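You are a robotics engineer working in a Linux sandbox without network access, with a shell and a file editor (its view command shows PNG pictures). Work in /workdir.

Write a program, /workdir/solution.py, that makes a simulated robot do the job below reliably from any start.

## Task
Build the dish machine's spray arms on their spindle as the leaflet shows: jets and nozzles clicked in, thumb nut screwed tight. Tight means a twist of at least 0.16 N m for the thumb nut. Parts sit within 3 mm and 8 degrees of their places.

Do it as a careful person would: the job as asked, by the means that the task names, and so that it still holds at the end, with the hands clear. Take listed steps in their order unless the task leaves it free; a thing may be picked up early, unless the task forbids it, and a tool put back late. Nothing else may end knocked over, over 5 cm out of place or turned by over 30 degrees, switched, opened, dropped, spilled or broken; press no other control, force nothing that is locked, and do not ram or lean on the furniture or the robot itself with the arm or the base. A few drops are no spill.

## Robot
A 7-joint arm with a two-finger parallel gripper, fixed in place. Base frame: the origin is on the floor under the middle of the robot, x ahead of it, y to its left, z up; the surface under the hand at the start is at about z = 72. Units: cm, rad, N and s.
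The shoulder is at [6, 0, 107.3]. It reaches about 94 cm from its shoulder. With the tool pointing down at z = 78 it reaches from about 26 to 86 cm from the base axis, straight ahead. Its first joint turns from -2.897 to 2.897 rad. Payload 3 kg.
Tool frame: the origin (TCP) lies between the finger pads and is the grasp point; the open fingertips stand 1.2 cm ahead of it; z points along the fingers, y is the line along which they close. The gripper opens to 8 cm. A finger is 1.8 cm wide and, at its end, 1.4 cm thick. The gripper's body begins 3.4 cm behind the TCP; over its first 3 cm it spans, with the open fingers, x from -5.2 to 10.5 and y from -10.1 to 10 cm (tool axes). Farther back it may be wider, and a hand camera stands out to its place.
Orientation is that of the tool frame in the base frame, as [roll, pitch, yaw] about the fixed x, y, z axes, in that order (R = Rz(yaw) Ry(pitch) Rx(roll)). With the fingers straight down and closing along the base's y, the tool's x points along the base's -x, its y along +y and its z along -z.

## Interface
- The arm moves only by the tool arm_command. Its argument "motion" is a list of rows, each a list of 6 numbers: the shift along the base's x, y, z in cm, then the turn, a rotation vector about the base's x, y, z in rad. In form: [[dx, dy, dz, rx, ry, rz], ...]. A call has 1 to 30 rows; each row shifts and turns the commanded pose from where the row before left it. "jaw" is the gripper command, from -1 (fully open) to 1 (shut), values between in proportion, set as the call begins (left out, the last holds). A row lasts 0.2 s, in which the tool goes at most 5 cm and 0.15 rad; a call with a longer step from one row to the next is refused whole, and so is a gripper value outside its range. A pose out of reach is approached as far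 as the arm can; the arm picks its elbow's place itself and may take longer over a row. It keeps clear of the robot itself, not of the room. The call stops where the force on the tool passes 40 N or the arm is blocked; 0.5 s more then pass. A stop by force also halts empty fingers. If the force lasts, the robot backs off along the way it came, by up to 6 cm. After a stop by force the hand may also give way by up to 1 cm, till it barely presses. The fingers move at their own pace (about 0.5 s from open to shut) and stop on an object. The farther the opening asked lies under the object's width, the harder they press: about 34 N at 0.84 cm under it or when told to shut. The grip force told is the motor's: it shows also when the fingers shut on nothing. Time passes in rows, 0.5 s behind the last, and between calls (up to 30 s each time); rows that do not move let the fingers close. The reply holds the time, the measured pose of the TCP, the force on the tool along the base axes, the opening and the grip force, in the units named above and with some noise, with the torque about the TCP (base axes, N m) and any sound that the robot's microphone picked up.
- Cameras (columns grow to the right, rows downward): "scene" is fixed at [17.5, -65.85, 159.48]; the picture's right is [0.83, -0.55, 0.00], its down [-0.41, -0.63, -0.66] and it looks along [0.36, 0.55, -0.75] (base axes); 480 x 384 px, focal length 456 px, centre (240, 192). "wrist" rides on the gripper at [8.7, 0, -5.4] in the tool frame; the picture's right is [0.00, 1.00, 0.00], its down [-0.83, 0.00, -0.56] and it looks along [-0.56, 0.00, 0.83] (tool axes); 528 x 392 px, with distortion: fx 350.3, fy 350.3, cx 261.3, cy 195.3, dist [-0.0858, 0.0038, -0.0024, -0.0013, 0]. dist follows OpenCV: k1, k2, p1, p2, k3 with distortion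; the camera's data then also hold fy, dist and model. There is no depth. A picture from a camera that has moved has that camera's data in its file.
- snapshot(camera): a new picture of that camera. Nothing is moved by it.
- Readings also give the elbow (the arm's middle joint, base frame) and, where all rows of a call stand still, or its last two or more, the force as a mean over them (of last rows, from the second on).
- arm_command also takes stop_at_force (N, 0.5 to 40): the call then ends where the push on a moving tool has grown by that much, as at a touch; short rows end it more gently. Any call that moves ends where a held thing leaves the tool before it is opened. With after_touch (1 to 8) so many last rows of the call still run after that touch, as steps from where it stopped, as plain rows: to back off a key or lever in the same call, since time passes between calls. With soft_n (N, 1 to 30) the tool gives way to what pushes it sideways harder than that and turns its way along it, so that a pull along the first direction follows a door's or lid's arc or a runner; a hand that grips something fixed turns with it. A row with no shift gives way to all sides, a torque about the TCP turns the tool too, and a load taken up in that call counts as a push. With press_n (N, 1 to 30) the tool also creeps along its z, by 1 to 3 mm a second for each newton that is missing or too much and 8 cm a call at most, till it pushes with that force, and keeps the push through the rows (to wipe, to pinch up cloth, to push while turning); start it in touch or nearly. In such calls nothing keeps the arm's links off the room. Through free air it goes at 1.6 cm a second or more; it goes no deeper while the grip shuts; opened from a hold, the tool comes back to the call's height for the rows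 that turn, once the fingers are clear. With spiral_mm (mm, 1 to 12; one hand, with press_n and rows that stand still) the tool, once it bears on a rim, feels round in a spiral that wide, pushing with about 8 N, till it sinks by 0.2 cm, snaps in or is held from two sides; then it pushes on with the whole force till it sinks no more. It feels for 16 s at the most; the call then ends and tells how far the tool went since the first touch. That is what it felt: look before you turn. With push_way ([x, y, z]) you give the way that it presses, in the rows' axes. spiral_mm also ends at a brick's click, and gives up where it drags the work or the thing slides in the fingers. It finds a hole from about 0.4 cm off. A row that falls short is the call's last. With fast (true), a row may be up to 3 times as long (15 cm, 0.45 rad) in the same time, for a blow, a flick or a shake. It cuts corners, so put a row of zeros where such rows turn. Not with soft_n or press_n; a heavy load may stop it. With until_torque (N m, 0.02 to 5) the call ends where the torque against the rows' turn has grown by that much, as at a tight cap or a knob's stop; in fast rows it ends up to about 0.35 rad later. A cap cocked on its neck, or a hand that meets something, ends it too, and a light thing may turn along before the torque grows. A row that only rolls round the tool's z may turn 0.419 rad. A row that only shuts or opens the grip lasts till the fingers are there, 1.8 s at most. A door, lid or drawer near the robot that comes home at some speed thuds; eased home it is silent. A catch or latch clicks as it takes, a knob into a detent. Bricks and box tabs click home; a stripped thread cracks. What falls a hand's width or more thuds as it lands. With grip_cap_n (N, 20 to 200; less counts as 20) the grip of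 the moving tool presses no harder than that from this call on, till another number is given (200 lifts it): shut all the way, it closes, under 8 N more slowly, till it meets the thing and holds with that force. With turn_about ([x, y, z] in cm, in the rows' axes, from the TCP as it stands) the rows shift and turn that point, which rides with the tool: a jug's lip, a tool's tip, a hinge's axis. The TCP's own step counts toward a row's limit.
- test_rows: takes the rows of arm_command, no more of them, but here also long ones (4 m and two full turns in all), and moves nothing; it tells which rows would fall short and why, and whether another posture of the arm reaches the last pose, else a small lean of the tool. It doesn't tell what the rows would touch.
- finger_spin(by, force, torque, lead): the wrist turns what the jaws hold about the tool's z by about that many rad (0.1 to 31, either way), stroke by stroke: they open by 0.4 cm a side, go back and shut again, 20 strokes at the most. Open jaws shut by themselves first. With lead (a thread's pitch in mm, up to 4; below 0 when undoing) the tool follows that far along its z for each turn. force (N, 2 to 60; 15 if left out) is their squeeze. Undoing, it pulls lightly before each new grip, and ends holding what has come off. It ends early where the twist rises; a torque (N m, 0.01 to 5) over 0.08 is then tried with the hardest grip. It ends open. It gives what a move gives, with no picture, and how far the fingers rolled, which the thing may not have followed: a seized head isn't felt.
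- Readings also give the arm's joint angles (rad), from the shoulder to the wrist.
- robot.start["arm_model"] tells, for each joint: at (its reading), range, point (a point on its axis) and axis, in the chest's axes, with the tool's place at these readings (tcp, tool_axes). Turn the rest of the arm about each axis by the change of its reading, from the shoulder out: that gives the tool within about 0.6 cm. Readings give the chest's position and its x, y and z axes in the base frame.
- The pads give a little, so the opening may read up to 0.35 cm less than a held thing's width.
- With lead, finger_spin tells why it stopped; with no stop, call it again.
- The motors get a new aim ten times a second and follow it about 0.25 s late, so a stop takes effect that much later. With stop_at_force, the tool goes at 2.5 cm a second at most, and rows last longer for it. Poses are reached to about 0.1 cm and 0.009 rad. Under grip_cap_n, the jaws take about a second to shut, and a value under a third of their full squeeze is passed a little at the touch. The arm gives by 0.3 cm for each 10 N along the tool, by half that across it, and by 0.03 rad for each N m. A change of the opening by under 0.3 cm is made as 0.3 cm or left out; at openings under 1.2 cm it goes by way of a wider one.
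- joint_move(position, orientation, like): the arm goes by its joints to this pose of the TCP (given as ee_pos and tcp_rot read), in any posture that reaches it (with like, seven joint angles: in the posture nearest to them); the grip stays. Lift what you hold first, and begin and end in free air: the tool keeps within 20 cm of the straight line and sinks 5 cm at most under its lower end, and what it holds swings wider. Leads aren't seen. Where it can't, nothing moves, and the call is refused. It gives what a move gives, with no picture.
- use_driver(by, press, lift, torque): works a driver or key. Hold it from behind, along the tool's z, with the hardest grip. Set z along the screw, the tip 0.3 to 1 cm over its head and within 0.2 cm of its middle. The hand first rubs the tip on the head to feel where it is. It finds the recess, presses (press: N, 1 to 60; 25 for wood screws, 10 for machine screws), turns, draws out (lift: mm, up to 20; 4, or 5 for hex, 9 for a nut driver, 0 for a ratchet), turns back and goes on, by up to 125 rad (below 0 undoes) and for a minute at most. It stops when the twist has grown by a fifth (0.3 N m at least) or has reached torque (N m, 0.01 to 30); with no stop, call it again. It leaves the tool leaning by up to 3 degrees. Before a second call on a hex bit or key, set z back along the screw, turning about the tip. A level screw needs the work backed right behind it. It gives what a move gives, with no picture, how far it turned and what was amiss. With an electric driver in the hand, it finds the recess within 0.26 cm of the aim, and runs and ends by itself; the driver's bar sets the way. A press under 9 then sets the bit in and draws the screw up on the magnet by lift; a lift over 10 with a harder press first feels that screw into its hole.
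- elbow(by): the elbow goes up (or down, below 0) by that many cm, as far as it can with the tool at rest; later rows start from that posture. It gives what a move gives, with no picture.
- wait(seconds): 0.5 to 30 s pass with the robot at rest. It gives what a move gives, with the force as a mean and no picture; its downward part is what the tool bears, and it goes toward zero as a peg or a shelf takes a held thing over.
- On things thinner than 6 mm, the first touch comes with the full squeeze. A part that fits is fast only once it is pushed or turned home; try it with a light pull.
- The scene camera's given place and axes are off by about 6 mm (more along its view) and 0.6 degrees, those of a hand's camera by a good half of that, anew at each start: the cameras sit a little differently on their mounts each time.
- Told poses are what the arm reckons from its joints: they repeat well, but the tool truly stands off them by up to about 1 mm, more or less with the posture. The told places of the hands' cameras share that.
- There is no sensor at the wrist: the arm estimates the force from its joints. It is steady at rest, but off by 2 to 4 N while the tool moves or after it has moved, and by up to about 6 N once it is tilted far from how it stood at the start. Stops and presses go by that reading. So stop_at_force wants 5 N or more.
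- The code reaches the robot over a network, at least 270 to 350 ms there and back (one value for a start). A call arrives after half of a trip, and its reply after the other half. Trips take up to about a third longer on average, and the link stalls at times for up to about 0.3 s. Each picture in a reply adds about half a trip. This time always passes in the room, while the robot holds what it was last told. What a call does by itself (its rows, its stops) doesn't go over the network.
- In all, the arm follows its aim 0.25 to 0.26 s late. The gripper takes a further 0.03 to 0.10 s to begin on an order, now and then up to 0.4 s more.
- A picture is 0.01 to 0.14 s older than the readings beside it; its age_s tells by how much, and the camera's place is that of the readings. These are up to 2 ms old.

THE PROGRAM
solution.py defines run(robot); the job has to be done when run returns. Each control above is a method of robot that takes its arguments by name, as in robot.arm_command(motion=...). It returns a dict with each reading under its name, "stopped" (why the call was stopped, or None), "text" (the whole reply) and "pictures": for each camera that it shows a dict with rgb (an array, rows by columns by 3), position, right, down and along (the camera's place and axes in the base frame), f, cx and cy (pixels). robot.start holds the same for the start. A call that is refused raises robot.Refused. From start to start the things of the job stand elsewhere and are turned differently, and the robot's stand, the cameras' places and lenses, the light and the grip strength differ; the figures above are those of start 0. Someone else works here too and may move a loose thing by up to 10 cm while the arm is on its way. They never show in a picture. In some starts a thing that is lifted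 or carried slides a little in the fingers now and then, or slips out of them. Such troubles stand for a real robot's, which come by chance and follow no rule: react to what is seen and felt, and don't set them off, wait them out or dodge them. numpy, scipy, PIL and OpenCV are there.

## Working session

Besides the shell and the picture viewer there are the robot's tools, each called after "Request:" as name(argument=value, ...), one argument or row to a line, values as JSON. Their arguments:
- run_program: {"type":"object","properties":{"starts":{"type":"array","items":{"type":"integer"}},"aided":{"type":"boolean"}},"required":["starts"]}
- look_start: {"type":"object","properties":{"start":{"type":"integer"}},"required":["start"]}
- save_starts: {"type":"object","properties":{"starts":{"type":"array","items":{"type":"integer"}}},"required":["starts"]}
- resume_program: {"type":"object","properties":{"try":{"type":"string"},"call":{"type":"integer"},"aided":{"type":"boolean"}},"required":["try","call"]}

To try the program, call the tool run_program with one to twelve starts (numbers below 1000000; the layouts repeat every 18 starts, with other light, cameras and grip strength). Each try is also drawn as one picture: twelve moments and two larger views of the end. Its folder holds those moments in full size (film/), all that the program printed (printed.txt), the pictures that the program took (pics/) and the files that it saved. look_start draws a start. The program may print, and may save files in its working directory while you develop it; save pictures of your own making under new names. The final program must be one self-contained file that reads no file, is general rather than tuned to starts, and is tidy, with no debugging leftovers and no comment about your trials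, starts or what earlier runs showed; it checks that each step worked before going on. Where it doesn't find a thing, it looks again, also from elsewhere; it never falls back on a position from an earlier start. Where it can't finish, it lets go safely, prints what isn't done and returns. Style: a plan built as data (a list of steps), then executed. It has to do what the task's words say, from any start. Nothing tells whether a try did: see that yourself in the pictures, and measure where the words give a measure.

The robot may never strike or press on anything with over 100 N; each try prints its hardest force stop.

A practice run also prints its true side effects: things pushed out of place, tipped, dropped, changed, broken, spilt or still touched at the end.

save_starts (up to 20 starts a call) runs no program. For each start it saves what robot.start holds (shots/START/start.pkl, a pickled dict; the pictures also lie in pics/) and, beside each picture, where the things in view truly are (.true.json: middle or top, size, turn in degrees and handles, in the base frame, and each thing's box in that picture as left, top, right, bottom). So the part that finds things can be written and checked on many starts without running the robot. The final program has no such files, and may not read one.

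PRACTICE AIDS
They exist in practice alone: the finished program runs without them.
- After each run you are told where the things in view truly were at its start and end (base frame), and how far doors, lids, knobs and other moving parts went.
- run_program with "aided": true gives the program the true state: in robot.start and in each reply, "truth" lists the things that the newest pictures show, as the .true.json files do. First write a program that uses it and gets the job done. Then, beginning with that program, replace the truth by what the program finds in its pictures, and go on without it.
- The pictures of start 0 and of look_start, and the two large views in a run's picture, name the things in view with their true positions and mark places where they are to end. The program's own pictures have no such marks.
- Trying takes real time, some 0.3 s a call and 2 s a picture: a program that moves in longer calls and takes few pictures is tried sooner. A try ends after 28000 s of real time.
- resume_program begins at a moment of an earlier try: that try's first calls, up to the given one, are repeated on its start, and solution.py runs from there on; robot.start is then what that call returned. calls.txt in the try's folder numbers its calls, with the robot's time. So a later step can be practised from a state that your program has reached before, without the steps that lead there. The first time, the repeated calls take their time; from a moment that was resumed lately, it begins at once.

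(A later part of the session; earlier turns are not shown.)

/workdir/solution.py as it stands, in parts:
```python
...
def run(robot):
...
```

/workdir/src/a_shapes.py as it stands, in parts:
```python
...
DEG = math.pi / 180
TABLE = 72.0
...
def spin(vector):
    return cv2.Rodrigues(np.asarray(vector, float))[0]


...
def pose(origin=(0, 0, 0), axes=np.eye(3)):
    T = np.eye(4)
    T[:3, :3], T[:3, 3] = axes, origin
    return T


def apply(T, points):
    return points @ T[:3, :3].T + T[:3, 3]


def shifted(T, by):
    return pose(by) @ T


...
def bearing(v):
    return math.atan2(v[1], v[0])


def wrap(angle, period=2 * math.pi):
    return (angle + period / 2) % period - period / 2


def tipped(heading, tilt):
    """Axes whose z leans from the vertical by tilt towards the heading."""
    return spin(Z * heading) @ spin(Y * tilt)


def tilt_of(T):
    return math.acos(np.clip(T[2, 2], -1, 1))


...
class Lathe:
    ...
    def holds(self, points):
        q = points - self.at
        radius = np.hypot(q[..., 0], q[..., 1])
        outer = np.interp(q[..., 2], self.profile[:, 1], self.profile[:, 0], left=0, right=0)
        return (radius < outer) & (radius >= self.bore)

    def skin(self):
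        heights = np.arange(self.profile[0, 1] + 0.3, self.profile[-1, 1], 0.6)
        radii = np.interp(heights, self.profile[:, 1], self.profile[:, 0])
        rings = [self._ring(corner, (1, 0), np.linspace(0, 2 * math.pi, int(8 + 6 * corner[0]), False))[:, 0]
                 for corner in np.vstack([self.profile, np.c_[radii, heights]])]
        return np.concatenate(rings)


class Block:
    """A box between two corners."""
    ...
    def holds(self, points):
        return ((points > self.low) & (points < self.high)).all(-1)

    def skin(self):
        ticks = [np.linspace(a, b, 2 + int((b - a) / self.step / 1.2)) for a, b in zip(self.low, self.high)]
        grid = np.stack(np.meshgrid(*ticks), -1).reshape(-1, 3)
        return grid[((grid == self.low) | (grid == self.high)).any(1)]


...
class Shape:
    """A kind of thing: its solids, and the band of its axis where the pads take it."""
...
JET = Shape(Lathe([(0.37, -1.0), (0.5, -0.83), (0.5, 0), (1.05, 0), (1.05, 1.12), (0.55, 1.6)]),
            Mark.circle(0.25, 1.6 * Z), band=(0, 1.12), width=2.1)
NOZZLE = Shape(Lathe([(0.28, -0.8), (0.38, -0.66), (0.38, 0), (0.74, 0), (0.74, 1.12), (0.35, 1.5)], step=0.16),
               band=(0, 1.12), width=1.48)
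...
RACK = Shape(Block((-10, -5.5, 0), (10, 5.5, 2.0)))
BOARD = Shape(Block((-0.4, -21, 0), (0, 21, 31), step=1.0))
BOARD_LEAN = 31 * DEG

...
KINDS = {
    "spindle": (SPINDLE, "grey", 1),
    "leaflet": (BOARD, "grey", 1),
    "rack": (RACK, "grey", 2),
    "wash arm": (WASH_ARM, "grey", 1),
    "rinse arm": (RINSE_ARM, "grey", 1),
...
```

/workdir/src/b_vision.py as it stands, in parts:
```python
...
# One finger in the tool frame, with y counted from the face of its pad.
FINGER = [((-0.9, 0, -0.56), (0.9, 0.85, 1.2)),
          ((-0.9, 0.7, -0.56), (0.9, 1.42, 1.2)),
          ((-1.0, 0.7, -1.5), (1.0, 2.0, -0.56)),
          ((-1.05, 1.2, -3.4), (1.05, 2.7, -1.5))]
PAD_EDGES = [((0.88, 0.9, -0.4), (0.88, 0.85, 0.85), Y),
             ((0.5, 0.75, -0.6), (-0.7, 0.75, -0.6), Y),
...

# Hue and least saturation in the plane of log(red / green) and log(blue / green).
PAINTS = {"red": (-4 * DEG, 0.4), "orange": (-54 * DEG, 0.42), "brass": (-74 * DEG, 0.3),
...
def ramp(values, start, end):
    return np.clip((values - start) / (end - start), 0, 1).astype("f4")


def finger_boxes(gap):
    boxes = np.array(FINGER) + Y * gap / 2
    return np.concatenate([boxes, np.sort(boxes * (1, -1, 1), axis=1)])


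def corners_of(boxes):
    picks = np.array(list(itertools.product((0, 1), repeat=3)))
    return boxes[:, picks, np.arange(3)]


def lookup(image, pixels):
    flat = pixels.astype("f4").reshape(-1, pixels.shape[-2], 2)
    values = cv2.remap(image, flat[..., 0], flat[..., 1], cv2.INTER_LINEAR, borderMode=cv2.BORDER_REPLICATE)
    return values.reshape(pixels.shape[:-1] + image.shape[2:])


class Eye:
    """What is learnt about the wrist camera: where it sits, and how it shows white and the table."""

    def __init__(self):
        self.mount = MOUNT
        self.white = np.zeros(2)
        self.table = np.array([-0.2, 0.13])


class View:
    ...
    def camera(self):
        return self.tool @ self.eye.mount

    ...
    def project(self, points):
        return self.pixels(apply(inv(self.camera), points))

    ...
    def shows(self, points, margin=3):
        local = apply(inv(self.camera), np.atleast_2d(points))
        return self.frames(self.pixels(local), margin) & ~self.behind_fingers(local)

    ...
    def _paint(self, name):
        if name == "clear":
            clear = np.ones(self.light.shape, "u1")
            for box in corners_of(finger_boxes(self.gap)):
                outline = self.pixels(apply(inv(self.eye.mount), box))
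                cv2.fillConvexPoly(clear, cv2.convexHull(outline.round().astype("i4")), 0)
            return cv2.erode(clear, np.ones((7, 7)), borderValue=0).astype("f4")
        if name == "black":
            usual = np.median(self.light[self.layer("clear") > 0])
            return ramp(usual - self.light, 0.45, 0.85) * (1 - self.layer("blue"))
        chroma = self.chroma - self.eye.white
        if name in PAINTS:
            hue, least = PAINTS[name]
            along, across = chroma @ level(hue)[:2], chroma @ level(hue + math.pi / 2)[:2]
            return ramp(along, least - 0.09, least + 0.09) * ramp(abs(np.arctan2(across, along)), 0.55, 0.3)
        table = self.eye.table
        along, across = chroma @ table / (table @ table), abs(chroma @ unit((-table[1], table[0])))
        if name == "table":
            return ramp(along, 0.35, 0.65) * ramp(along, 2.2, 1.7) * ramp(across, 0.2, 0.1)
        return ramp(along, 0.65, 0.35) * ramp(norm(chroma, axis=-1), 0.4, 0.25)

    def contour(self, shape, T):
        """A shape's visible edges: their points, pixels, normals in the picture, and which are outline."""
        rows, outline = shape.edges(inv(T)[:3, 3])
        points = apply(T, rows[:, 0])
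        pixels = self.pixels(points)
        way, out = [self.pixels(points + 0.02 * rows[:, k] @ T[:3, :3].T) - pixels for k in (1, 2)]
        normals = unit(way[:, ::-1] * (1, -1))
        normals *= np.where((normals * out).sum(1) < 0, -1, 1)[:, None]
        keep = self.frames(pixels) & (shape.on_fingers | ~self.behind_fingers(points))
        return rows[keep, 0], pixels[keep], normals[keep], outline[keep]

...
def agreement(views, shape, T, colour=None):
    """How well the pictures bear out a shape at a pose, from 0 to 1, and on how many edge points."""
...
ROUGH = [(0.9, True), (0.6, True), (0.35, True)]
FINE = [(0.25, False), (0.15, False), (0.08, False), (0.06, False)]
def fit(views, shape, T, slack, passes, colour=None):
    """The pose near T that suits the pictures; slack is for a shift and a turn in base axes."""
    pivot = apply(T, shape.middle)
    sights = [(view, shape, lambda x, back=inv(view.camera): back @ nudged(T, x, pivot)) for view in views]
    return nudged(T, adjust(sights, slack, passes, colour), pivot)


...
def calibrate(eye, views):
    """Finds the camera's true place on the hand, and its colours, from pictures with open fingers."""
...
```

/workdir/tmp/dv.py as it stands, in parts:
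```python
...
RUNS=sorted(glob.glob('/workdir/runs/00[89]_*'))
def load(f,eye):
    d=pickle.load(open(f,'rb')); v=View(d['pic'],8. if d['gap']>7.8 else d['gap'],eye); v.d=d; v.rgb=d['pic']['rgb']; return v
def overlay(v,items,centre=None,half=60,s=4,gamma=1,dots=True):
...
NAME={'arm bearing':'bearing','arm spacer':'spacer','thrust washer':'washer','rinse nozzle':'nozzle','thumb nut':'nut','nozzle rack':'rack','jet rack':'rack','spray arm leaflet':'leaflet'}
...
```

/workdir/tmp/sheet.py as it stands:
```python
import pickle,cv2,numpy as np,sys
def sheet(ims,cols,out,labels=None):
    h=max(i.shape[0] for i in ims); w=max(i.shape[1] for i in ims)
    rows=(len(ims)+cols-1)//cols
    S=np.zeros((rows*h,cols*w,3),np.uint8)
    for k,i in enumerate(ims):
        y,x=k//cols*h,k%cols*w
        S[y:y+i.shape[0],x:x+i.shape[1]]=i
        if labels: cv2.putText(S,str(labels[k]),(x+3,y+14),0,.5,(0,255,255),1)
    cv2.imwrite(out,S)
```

View /workdir/tmp/a.png

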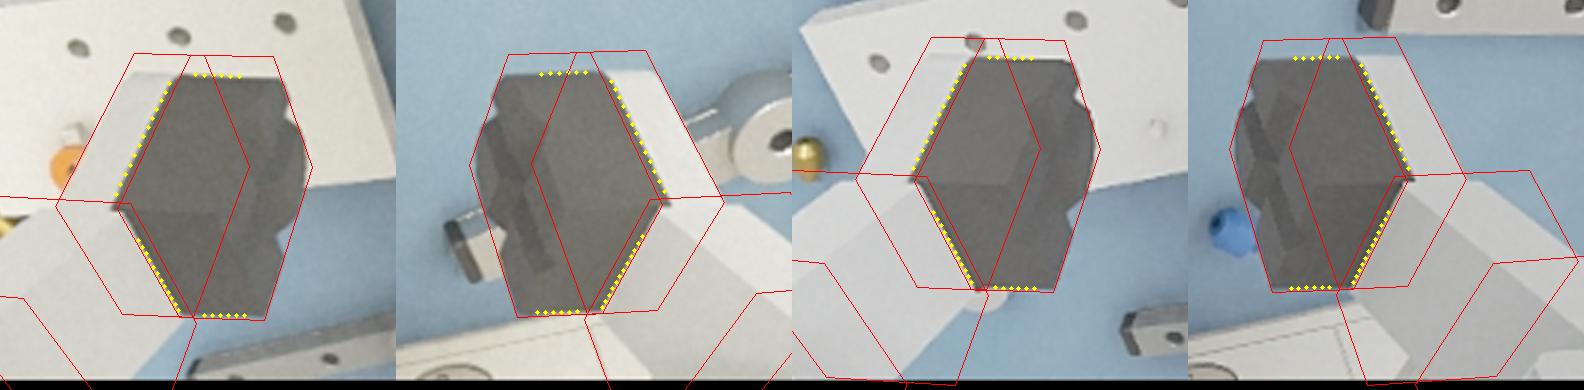

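```bash
cd /workdir && python3 - <<'E'
s=open('src/b_vision.py').read()
a=s.index('PAD_EDGES = ['); b=s.index('# Hue and least')
s=s[:a]+'''PAD_EDGES = [((0.88, 0.925, -0.4), (0.88, 0.92, 0.85), Y),
             ((0.5, 0.77, -0.6), (-0.7, 0.77, -0.6), Y),
             ((0.82, 0.3, 1.0), (0.82, 0.75, 1.01), Z),
             ((-0.88, 0.2, -0.54), (-0.88, 0.6, -0.55), -X)]

'''+s[b:]
s=s.replace('''FINGER = [((-0.9, 0, -0.56), (0.9, 0.85, 1.2)),
          ((-0.9, 0.7, -0.56), (0.9, 1.42, 1.2)),
          ((-1.0, 0.7, -1.5), (1.0, 2.0, -0.56)),
          ((-1.05, 1.2, -3.4), (1.05, 2.7, -1.5))]''','''FINGER = [((-0.9, 0, -0.58), (0.9, 1.45, 1.15)),
          ((-0.95, 0.75, -1.5), (0.95, 2.3, -0.58)),
          ((-1.05, 1.2, -3.4), (1.05, 2.75, -1.5))]''')
open('src/b_vision.py','w').write(s)
E
cat > src/c_world.py <<'E'


# ------------------------------------------------------------------- world

@dataclass(eq=False)
class Thing:
    kind: str
    at: np.ndarray
    score: float = 0.0
    fitted: bool = False

    @property
    def shape(self):
        return KINDS[self.kind][0]

    @property
    def colour(self):
        return KINDS[self.kind][1]

    @property
    def middle(self):
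        return apply(self.at, self.shape.middle)

    @property
    def small(self):
        return self.shape.high[0] < 3 and self.kind != "leaflet"


class Canvas:
    """Pictures laid together as a map seen from above, at a height that may vary over the map."""

    CELL = 0.25

    def __init__(self, views, height):
        self.views = views
        spread = np.array([(x, y, 1) for x in (-0.8, 0.8) for y in (-0.6, 0.6)])
        rays = [(view.camera[:3, 3], spread @ view.camera[:3, :3].T) for view in views]
        feet = np.concatenate([eye + ray * (eye[2] - TABLE) / np.maximum(-ray[:, 2:], 0.6) for eye, ray in rays])
        self.origin = np.floor(feet.min(0)[:2])
        xy = np.stack(np.meshgrid(*[np.arange(a, b, self.CELL) for a, b in zip(self.origin, feet.max(0))]), -1)
        self.points = np.dstack([xy, height(xy) if callable(height) else np.full(xy.shape[:2], height)])
        self.pixels = [view.project(self.points).astype("f4") for view in views]
        self.nearness = [(30 / norm(self.points - view.camera[:3, 3], axis=-1)) ** 4 for view in views]

    def layer(self, name, hide=()):
        """The map of a colour, with the things in hide left out, and where it was seen at all."""
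        total, weight = 0, 0
        for view, pixels, nearness in zip(self.views, self.pixels, self.nearness):
            clear = view.layer("clear").copy()
            for thing in hide:
                view.cover(clear, thing.shape, thing.at)
            counts = lookup(clear, pixels) * nearness
            total, weight = total + counts * lookup(view.layer(name), pixels), weight + counts
        return (total / (weight + 1e-3)).astype("f4"), weight > 0.01

    def peaks(self, image, least, apart):
        """Places where the image is highest, best first."""
        size = 2 * int(apart / self.CELL) + 1
        image = image + np.linspace(0, 1e-3, image.size, dtype="f4").reshape(image.shape)
        tops = (image >= cv2.dilate(image, np.ones((size, size)))) & (image > least)
        return self.points[tops][np.argsort(-image[tops])]

    def stencil_match(self, image, shape, reach, headings):
        """The pose at which the image is most set within a flat shape and most clear around it."""
        ticks = np.arange(-reach, reach + 0.01, self.CELL)
        grid = np.stack(np.meshgrid(ticks, ticks, [0.3]), -1)[:, :, 0]
        best = (-1, None)
        for heading in headings:
            local = grid @ spin(Z * heading)
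            inner = np.any([solid.holds(local) for solid in shape.solids], 0).astype("f4")
            around = cv2.dilate(inner, np.ones((13, 13))) - cv2.dilate(inner, np.ones((3, 3)))
            if shape is BOARD_FOOT:
                around *= local[..., 0] < 1.5
            score = cv2.filter2D(image, -1, inner / inner.sum() - around / around.sum())
            spot = np.unravel_index(score.argmax(), score.shape)
            if score[spot] > best[0]:
                best = (score[spot], pose((*self.points[spot][:2], TABLE), spin(Z * heading)))
        return best


def nearest_views(views, point, count=3):
    showing = [view for view in views if view.shows(point, 8)[0]]
    return sorted(showing, key=lambda view: norm(view.camera[:3, 3] - point))[:count]


def guesses(shape):
    """The ways in which a small part may have come to rest."""
    around = np.arange(8) * math.pi / 4
    if shape in (JET, NOZZLE):
        return [np.eye(3)] + [tipped(heading, 90 * DEG) for heading in around]
    tilts = (40, 90) if shape.two_faced else (40, 90, 140)
    return ([np.eye(3)] + [tipped(0, math.pi)] * (not shape.two_faced)
            + [tipped(heading, tilt * DEG) for tilt in tilts for heading in around])


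def underside(shape, T):
    return apply(T, shape.skin)[:, 2].min()


class World:
    """The things that have been found, and the part of the table that is known to be bare."""

    SURE = 0.45

    def __init__(self):
        self.things = []
        self.bare = np.zeros((0, 2))

    def all(self, kind):
        return [thing for thing in self.things if thing.kind == kind]

    def one(self, kind):
        return self.all(kind)[0]

    def missing(self):
        return [kind for kind, (_, _, count) in KINDS.items() if len(self.all(kind)) < count]

    def ground(self, xy):
        """The height of what a part at these places rests on."""
        height = np.full(xy.shape[:-1], TABLE)
        for rack in self.all("rack"):
            local = (xy - rack.at[:2, 3]) @ rack.at[:2, :2]
            height[(abs(local) < RACK.high[:2]).all(-1)] += RACK.high[2]
        return height

    def read(self, views):
        """Adds what is still missing and shows in these pictures."""
        for kind in self.missing():
            if kind in ("spindle", "leaflet", "rack", "wash arm", "rinse arm"):
                self._find_large(views, kind)
        if self.missing():
            canvas = Canvas(views, lambda xy: self.ground(xy) + 1.0)
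            for kind in self.missing():
                if Thing(kind, None).small:
                    self._find_small(canvas, kind)

    def _find_large(self, views, kind):
        shape, colour, count = KINDS[kind]
        flat, top, sweep = {"spindle": (shape, 0.5, 1), "leaflet": (BOARD_FOOT, 0, 360),
                            "rack": (shape, 2.0, 180)}.get(kind, (shape, shape.seat, 180))
        canvas = Canvas(views, TABLE + top)
        while len(self.all(kind)) < count:
            image, _ = canvas.layer(colour, [thing for thing in self.things if not thing.small])
            score, at = canvas.stencil_match(image, flat, math.ceil(flat.high[:2].max()) + 4,
                                             np.arange(0, sweep, 4) * DEG)
            if score < 0.45:
                return
            if kind == "leaflet":
                at = at @ pose(axes=spin(Y * BOARD_LEAN))
            at = fit(views, shape, at, [1, 1, 0.05, 0.002, 0.002, 0.1], ROUGH[:2] + FINE, colour)
            self.things.append(Thing(kind, at, agreement(views, shape, at)[0]))

    def _find_small(self, canvas, kind):
        shape, colour, count = KINDS[kind]
        tall = self.all("leaflet") + [thing for thing in self.things if thing.fitted]
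        arms = self.all("wash arm") + self.all("rinse arm")
        image, _ = canvas.layer(colour, self.things if kind == "nut" else tall + arms * (kind == "spacer"))
        blur = 0.45 * shape.high[0] / canvas.CELL
        seeds = list(canvas.peaks(cv2.GaussianBlur(image, (0, 0), blur), 0.2, shape.high[0])[:24])
        if kind == "nut":
            holes, _ = canvas.layer("hole", tall + arms + [thing for thing in self.things if thing.small])
            seeds += list(canvas.peaks(cv2.GaussianBlur(holes, (0, 0), 1.2), 0.12, 1.5)[:24])
        found = [self.identify(canvas.views, kind, seed) for seed in seeds if self.on_table(seed)]
        for thing in sorted(filter(None, found), key=lambda thing: -thing.score):
            apart = all(norm(other.middle - thing.middle) > 1.3 for other in self.things)
            if apart and thing.score > (0.3 if kind == "nut" else self.SURE) and len(self.all(kind)) < count:
                self.things.append(thing)

    def map_table(self, views):
        canvas = Canvas(views, TABLE)
        image, _ = canvas.layer("table")
        bare = cv2.erode((image > 0.5).astype("u1"), np.ones((5, 5)))
        _, labels, stats, _ = cv2.connectedComponentsWithStats(bare)
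        main = labels == 1 + stats[1:, cv2.CC_STAT_AREA].argmax()
        self.bare = np.vstack([self.bare, canvas.points[::4, ::4, :2][main[::4, ::4]]])
        self.rim = cv2.convexHull(self.bare.astype("f4"))

    def on_table(self, point, margin=-1.0):
        return cv2.pointPolygonTest(self.rim, (float(point[0]), float(point[1])), True) > margin

    def identify(self, views, kind, seed, known=None):
        """The best pose of a small part near the seed, out of all the ways it may lie."""
        shape, colour, _ = KINDS[kind]
        views = nearest_views(views, seed, 4)
        if not views:
            return None
        paint = None if kind == "nut" else colour
        rough = [(reach, bool(paint)) for reach, _ in ROUGH]
        floor = self.ground(seed[None, :2])[0]
        starts = [] if known is None else [known]
        for axes in guesses(shape):
            T = pose(seed - axes @ shape.middle, axes)
            starts.append(shifted(T, Z * (floor - underside(shape, T))))
        lift = 0.8 if len(views) > 1 else 0.1

        def best(poses, turn, passes, count):
            poses = [fit(views, shape, T, [1, 1, lift, turn, turn, 0.4], passes, paint) for T in poses]
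            scored = [Thing(kind, T, agreement(views, shape, T, paint)[0]) for T in poses
                      if underside(shape, T) > TABLE - 0.6]
            return sorted(scored, key=lambda thing: -thing.score)[:count]
        likely = best(starts, 0.05, rough + FINE[:1], 4)
        return next(iter(best([thing.at for thing in likely], 0.2, FINE, 1)), None)
E
python3 - <<'E'
s=open('/workdir/src/b_vision.py').read()
s=s.replace('''            for box in corners_of(finger_boxes(self.gap)):
                outline = self.pixels(apply(inv(self.eye.mount), box))
                cv2.fillConvexPoly(clear, cv2.convexHull(outline.round().astype("i4")), 0)
''','''            for box in corners_of(finger_boxes(self.gap)):
                blot(clear, self.project(apply(self.tool, box)))
''')
s=s.replace('''        chroma = self.chroma - self.eye.white
''','''        if name == "hole":
            filled = cv2.morphologyEx(self.light, cv2.MORPH_CLOSE, np.ones((17, 17)))
            return ramp(filled - self.light, 0.1, 0.5)
        chroma = self.chroma - self.eye.white
''')
s=s.replace('''    def contour(self, shape, T):''','''    def cover(self, image, shape, T):
        """Blots a thing out of an image."""
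        for solid in shape.solids:
            points = solid.skin()
            tiers = np.unique(solid.profile[:, 1]) if isinstance(solid, Lathe) else (-99, 99)
            for low, high in zip(tiers, tiers[1:]):
                tier = points[(points[:, 2] >= low) & (points[:, 2] <= high)]
                if isinstance(solid, Lathe):
                    tier = tier[norm(tier[:, :2], axis=1) < np.interp((low + high) / 2, *solid.profile.T[::-1]) + 0.3]
                blot(image, self.project(apply(T, tier)), 3)

    def contour(self, shape, T):''')
s=s.replace('''class Eye:''','''def blot(image, pixels, margin=0):
    hull = cv2.convexHull(pixels.round().astype("i4"))
    cv2.fillConvexPoly(image, hull, 0)
    cv2.polylines(image, [hull], True, 0, 2 * margin + 1)


class Eye:''')
open('/workdir/src/b_vision.py','w').write(s)
s=open('/workdir/src/a_shapes.py').read()
s=s.replace("BOARD_LEAN = ","BOARD_FOOT = Shape(Block((0, -21, 0), (3, 21, 1)))\nBOARD_LEAN = ")
open('/workdir/src/a_shapes.py','w').write(s)
E
cat > tmp/d1.py <<'E'
exec(open('tmp/dv.py').read())
def one(run):
    t0=time.time(); eye=Eye(); V=[load(f'{run}/s{i}.pkl',eye) for i in range(6)]; calibrate(eye,V); [v.layers.clear() for v in V]
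    w=World(); w.map_table(V); w.read(V)
    T=pickle.load(open(run+'/truth.pk','rb')); s=f'{int(run[-3:])%18} t={time.time()-t0:.0f} missing={w.missing()} '
    for th in w.things:
        if th.kind in('spindle',): s+=f'| spindle {th.score:.2f}'; continue
        c=[t for t in T if NAME.get(t['name'],t['name'])==th.kind]
        t=min(c,key=lambda t:norm(th.middle-t['centre'])); d=th.middle-t['centre']
        if th.kind=='leaflet': s+=f"| leaf {th.score:.2f} {(np.array(t['centre'])-th.at[:3,3])@spin(Z*bearing(th.at[:3,0])).round(1)} {wrap(bearing(th.at[:3,0])-(t['yaw']+90)*DEG)/DEG:.1f}"; continue
        if th.kind=='rack': d[2]=0
        dt=tilt_of(th.at)/DEG-t['tilt']
        if th.shape.two_faced: dt=min(abs(dt),abs(180-tilt_of(th.at)/DEG-t['tilt']))
        if norm(d)>.45 or abs(dt)>12 or th.score<.5 or th.kind=='nut': s+=f"| {th.kind} {th.score:.2f} d={norm(d):.1f} dt={dt:.0f} "
    pickle.dump((eye.mount,eye.white,eye.table,[(t.kind,t.at,t.score) for t in w.things],w.bare),open(f'tmp/w{int(run[-3:])%18}.pkl','wb'))
    return s
if __name__=='__main__':
    import multiprocessing as mp
    cv2.setNumThreads(1)
    R=[RUNS[int(a)] for a in sys.argv[1:]] or RUNS
    with mp.Pool(2) as p:
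        for s in p.imap(one,R): print(s,flush=True)
E
export OMP_NUM_THREADS=1 OPENBLAS_NUM_THREADS=1; time python3 tmp/d1.py
```

```text
0 t=22 missing=[] | spindle 0.72| leaf 0.85 [-70.409 -40.76   13.3  ] 177.9| nozzle 0.80 d=0.5 dt=2 | spacer 0.56 d=0.5 dt=2 | nut 0.78 d=0.4 dt=-2 
1 t=21 missing=[] | spindle 0.71| leaf 0.65 [-69.555 -28.883  13.321] -179.1| red jet 0.72 d=0.3 dt=-52 | nut 0.74 d=39.3 dt=35 
2 t=22 missing=[] | spindle 0.76| leaf 0.78 [ 9.037 -0.081 13.283] 0.4| washer 0.86 d=0.8 dt=2 | nut 0.72 d=0.2 dt=1 
3 t=26 missing=[] | spindle 0.74| leaf 0.86 [ 9.4    0.174 13.301] 0.1| nut 0.81 d=69.6 dt=143 
4 t=27 missing=[] | spindle 0.78| leaf 0.87 [ 9.28  -0.062 13.303] 0.3| nut 0.69 d=0.1 dt=1 
5 t=21 missing=[] | spindle 0.64| leaf 0.81 [ 9.591  0.528 13.312] -0.7| rack 0.59 d=0.5 dt=0 | rinse arm 0.69 d=0.5 dt=0 | blue jet 0.66 d=0.5 dt=3 | blue jet 0.62 d=0.7 dt=-124 | washer 0.87 d=0.7 dt=4 | nozzle 0.80 d=0.5 dt=2 | nozzle 0.74 d=0.5 dt=1 | nut 0.64 d=44.6 dt=107 
6 t=22 missing=[] | spindle 0.72| leaf 0.00 [100.97   3.45  13.3 ] 30.0| nut 0.77 d=29.7 dt=138 
7 t=25 missing=[] | spindle 0.67| leaf 0.85 [ 9.253 -0.123 13.313] 0.1| nozzle 0.66 d=0.2 dt=-84 | nut 0.66 d=0.1 dt=1 
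8 t=31 missing=[] | spindle 0.73| leaf 0.83 [ 9.14   0.359 13.27 ] -0.5| nut 0.77 d=0.1 dt=0 
9 t=26 missing=[] | spindle 0.69| leaf 0.73 [-68.436  34.542  13.3  ] -177.9| nozzle 0.84 d=0.5 dt=-8 | nut 0.76 d=0.1 dt=1 
10 t=24 missing=[] | spindle 0.67| leaf 0.84 [ 9.055 -0.084 13.288] -0.2| nozzle 0.81 d=0.3 dt=-14 | nut 0.77 d=83.7 dt=94 
11 t=23 missing=[] | spindle 0.77| leaf 0.59 [-69.21   29.832  13.301] -176.0| nozzle 0.50 d=0.5 dt=-0 | nut 0.80 d=0.2 dt=1 
12 t=28 missing=[] | spindle 0.68| leaf 0.86 [ 9.182 -0.036 13.298] 0.1| nozzle 0.80 d=0.4 dt=-12 | nut 0.72 d=0.1 dt=1 
13 t=28 missing=[] | spindle 0.72| leaf 0.85 [ 8.926  0.136 13.292] 0.2| nut 0.77 d=69.9 dt=141 
14 t=28 missing=[] | spindle 0.72| leaf 0.87 [ 9.169  0.101 13.276] 0.1| nut 0.72 d=0.2 dt=1 
15 t=26 missing=[] | spindle 0.76| leaf 0.86 [-69.567 -39.124  13.3  ] 176.9| spacer 0.84 d=36.1 dt=40 | nut 0.75 d=0.4 dt=1 
16 t=23 missing=[] | spindle 0.72| leaf 0.63 [-71.051 -18.962  13.308] 179.7| washer 0.87 d=0.8 dt=2 | nut 0.69 d=0.2 dt=1 
17 t=27 missing=[] | spindle 0.77| leaf 0.28 [ 6.277  6.088 13.3  ] 174.9| nut 0.82 d=32.1 dt=140 
real	3m47.398s
user	7m26.292s
sys	0m0.415s
```

```bash
cd /workdir && cat >> tmp/dv.py <<'E'
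def world(i):
    eye=Eye(); eye.mount,eye.white,eye.table,th,bare=pickle.load(open(f'/workdir/tmp/w{i}.pkl','rb'))
    w=World(); w.things=[Thing(*t) for t in th]; w.bare=bare; w.rim=cv2.convexHull(bare.astype('f4'))
    return w,[load(f'{RUNS[i]}/s{j}.pkl',eye) for j in range(6)],pickle.load(open(RUNS[i]+'/truth.pk','rb'))
E
cat > tmp/d2.py <<'E'
exec(open('tmp/dv.py').read())
ims=[];lab=[]
for a in sys.argv[1:]:
    i,k=a.split(':'); i=int(i); w,V,T=world(i)
    def err(th): 
        t=min([t for t in T if NAME.get(t['name'],t['name'])==th.kind],key=lambda t:norm(th.middle-t['centre'])); return norm(th.middle-t['centre'])+abs(tilt_of(th.at)/DEG-t['tilt'])/50
    th=max(w.all(k),key=err); vs=nearest_views(V,th.middle,4)
    for v in (vs*2)[:2]: ims.append(overlay(v,[(th.shape,th.at)],None,33,3)); lab.append(f'{a} n{len(vs)} z{th.middle[2]:.1f}')
sheet(ims,8,'tmp/a.png',lab)
E
python3 tmp/d2.py 1:nut 3:nut 5:nut 6:nut 10:nut 13:nut 17:nut 15:spacer "1:red jet" "5:blue jet" 7:nozzle 2:washer
```

```text
(no output)
```

View /workdir/tmp/a.png

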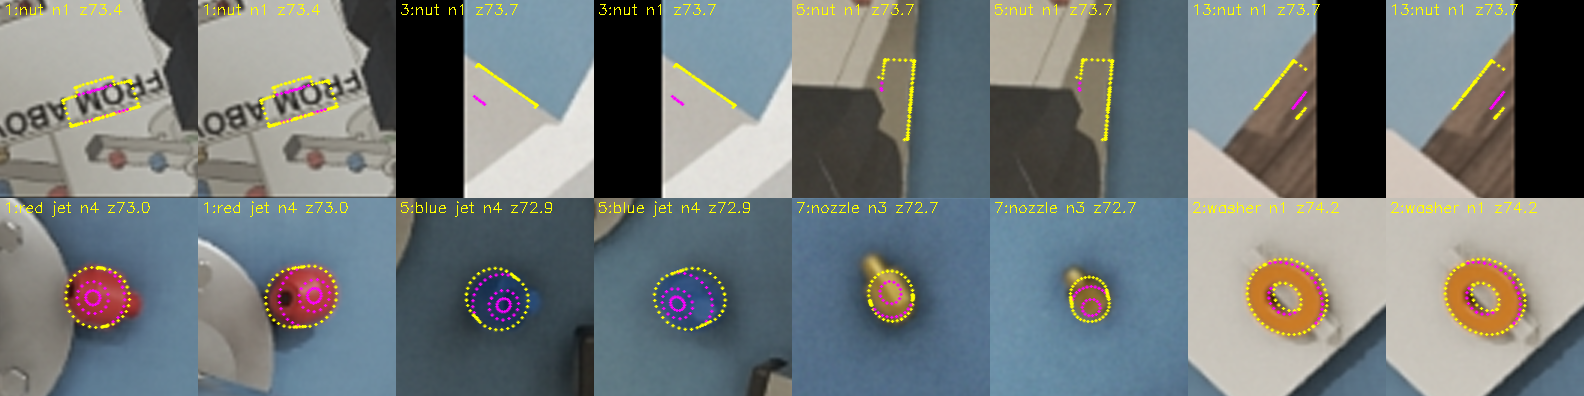

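```bash
cd /workdir && cat > tmp/d3.py <<'E'
exec(open('tmp/dv.py').read())
ims=[]
for i in (2,4,12):
    w,V,T=world(i); th=w.one('leaflet'); v=load(RUNS[i]+'/l.pkl',V[0].eye); h=bearing(th.at[:3,0])
    for L in (29.7,):
        B=Shape(Block((-0.2,-21,0),(0,21,L),step=1.0))
        F=fit(V+[v],B,th.at,[1,1,1,.05,.05,.1],[(1.5,False),(.8,False)]+FINE)
        print(i,(F[:3,3]-th.at[:3,3])@spin(Z*h),tilt_of(F)/DEG,agreement(V+[v],B,F))
    ims.append(overlay(v,[(B,F)],(264,196),(264,196),1))
for i in (2,4,12):
    d=pickle.load(open(RUNS[i]+'/sc.pkl','rb'))['pic']; w,V,T=world(i); c=np.array([t for t in T if 'leaf' in t['name']][0]['centre'])-d['position']
    u=d['cx']+d['f']*(c@d['right'])/(c@d['along']); vv=d['cy']+d['f']*(c@d['down'])/(c@d['along'])
    ims.append(cv2.resize(cv2.getRectSubPix(d['rgb'][:,:,::-1].copy(),(264,160),(u,vv)),None,fx=2,fy=2))
sheet(ims,3,'tmp/a.png')
E
python3 tmp/d3.py
```

```text
2 [-0.439  0.141  0.469] 31.186133330525152 (np.float64(0.7698864498695144), 231)
4 [-0.171 -0.04   0.122] 29.763230847095624 (np.float64(0.7856550015255718), 290)
12 [-0.434 -0.122  0.424] 31.227614596044784 (np.float64(0.7391194817317343), 213)
```

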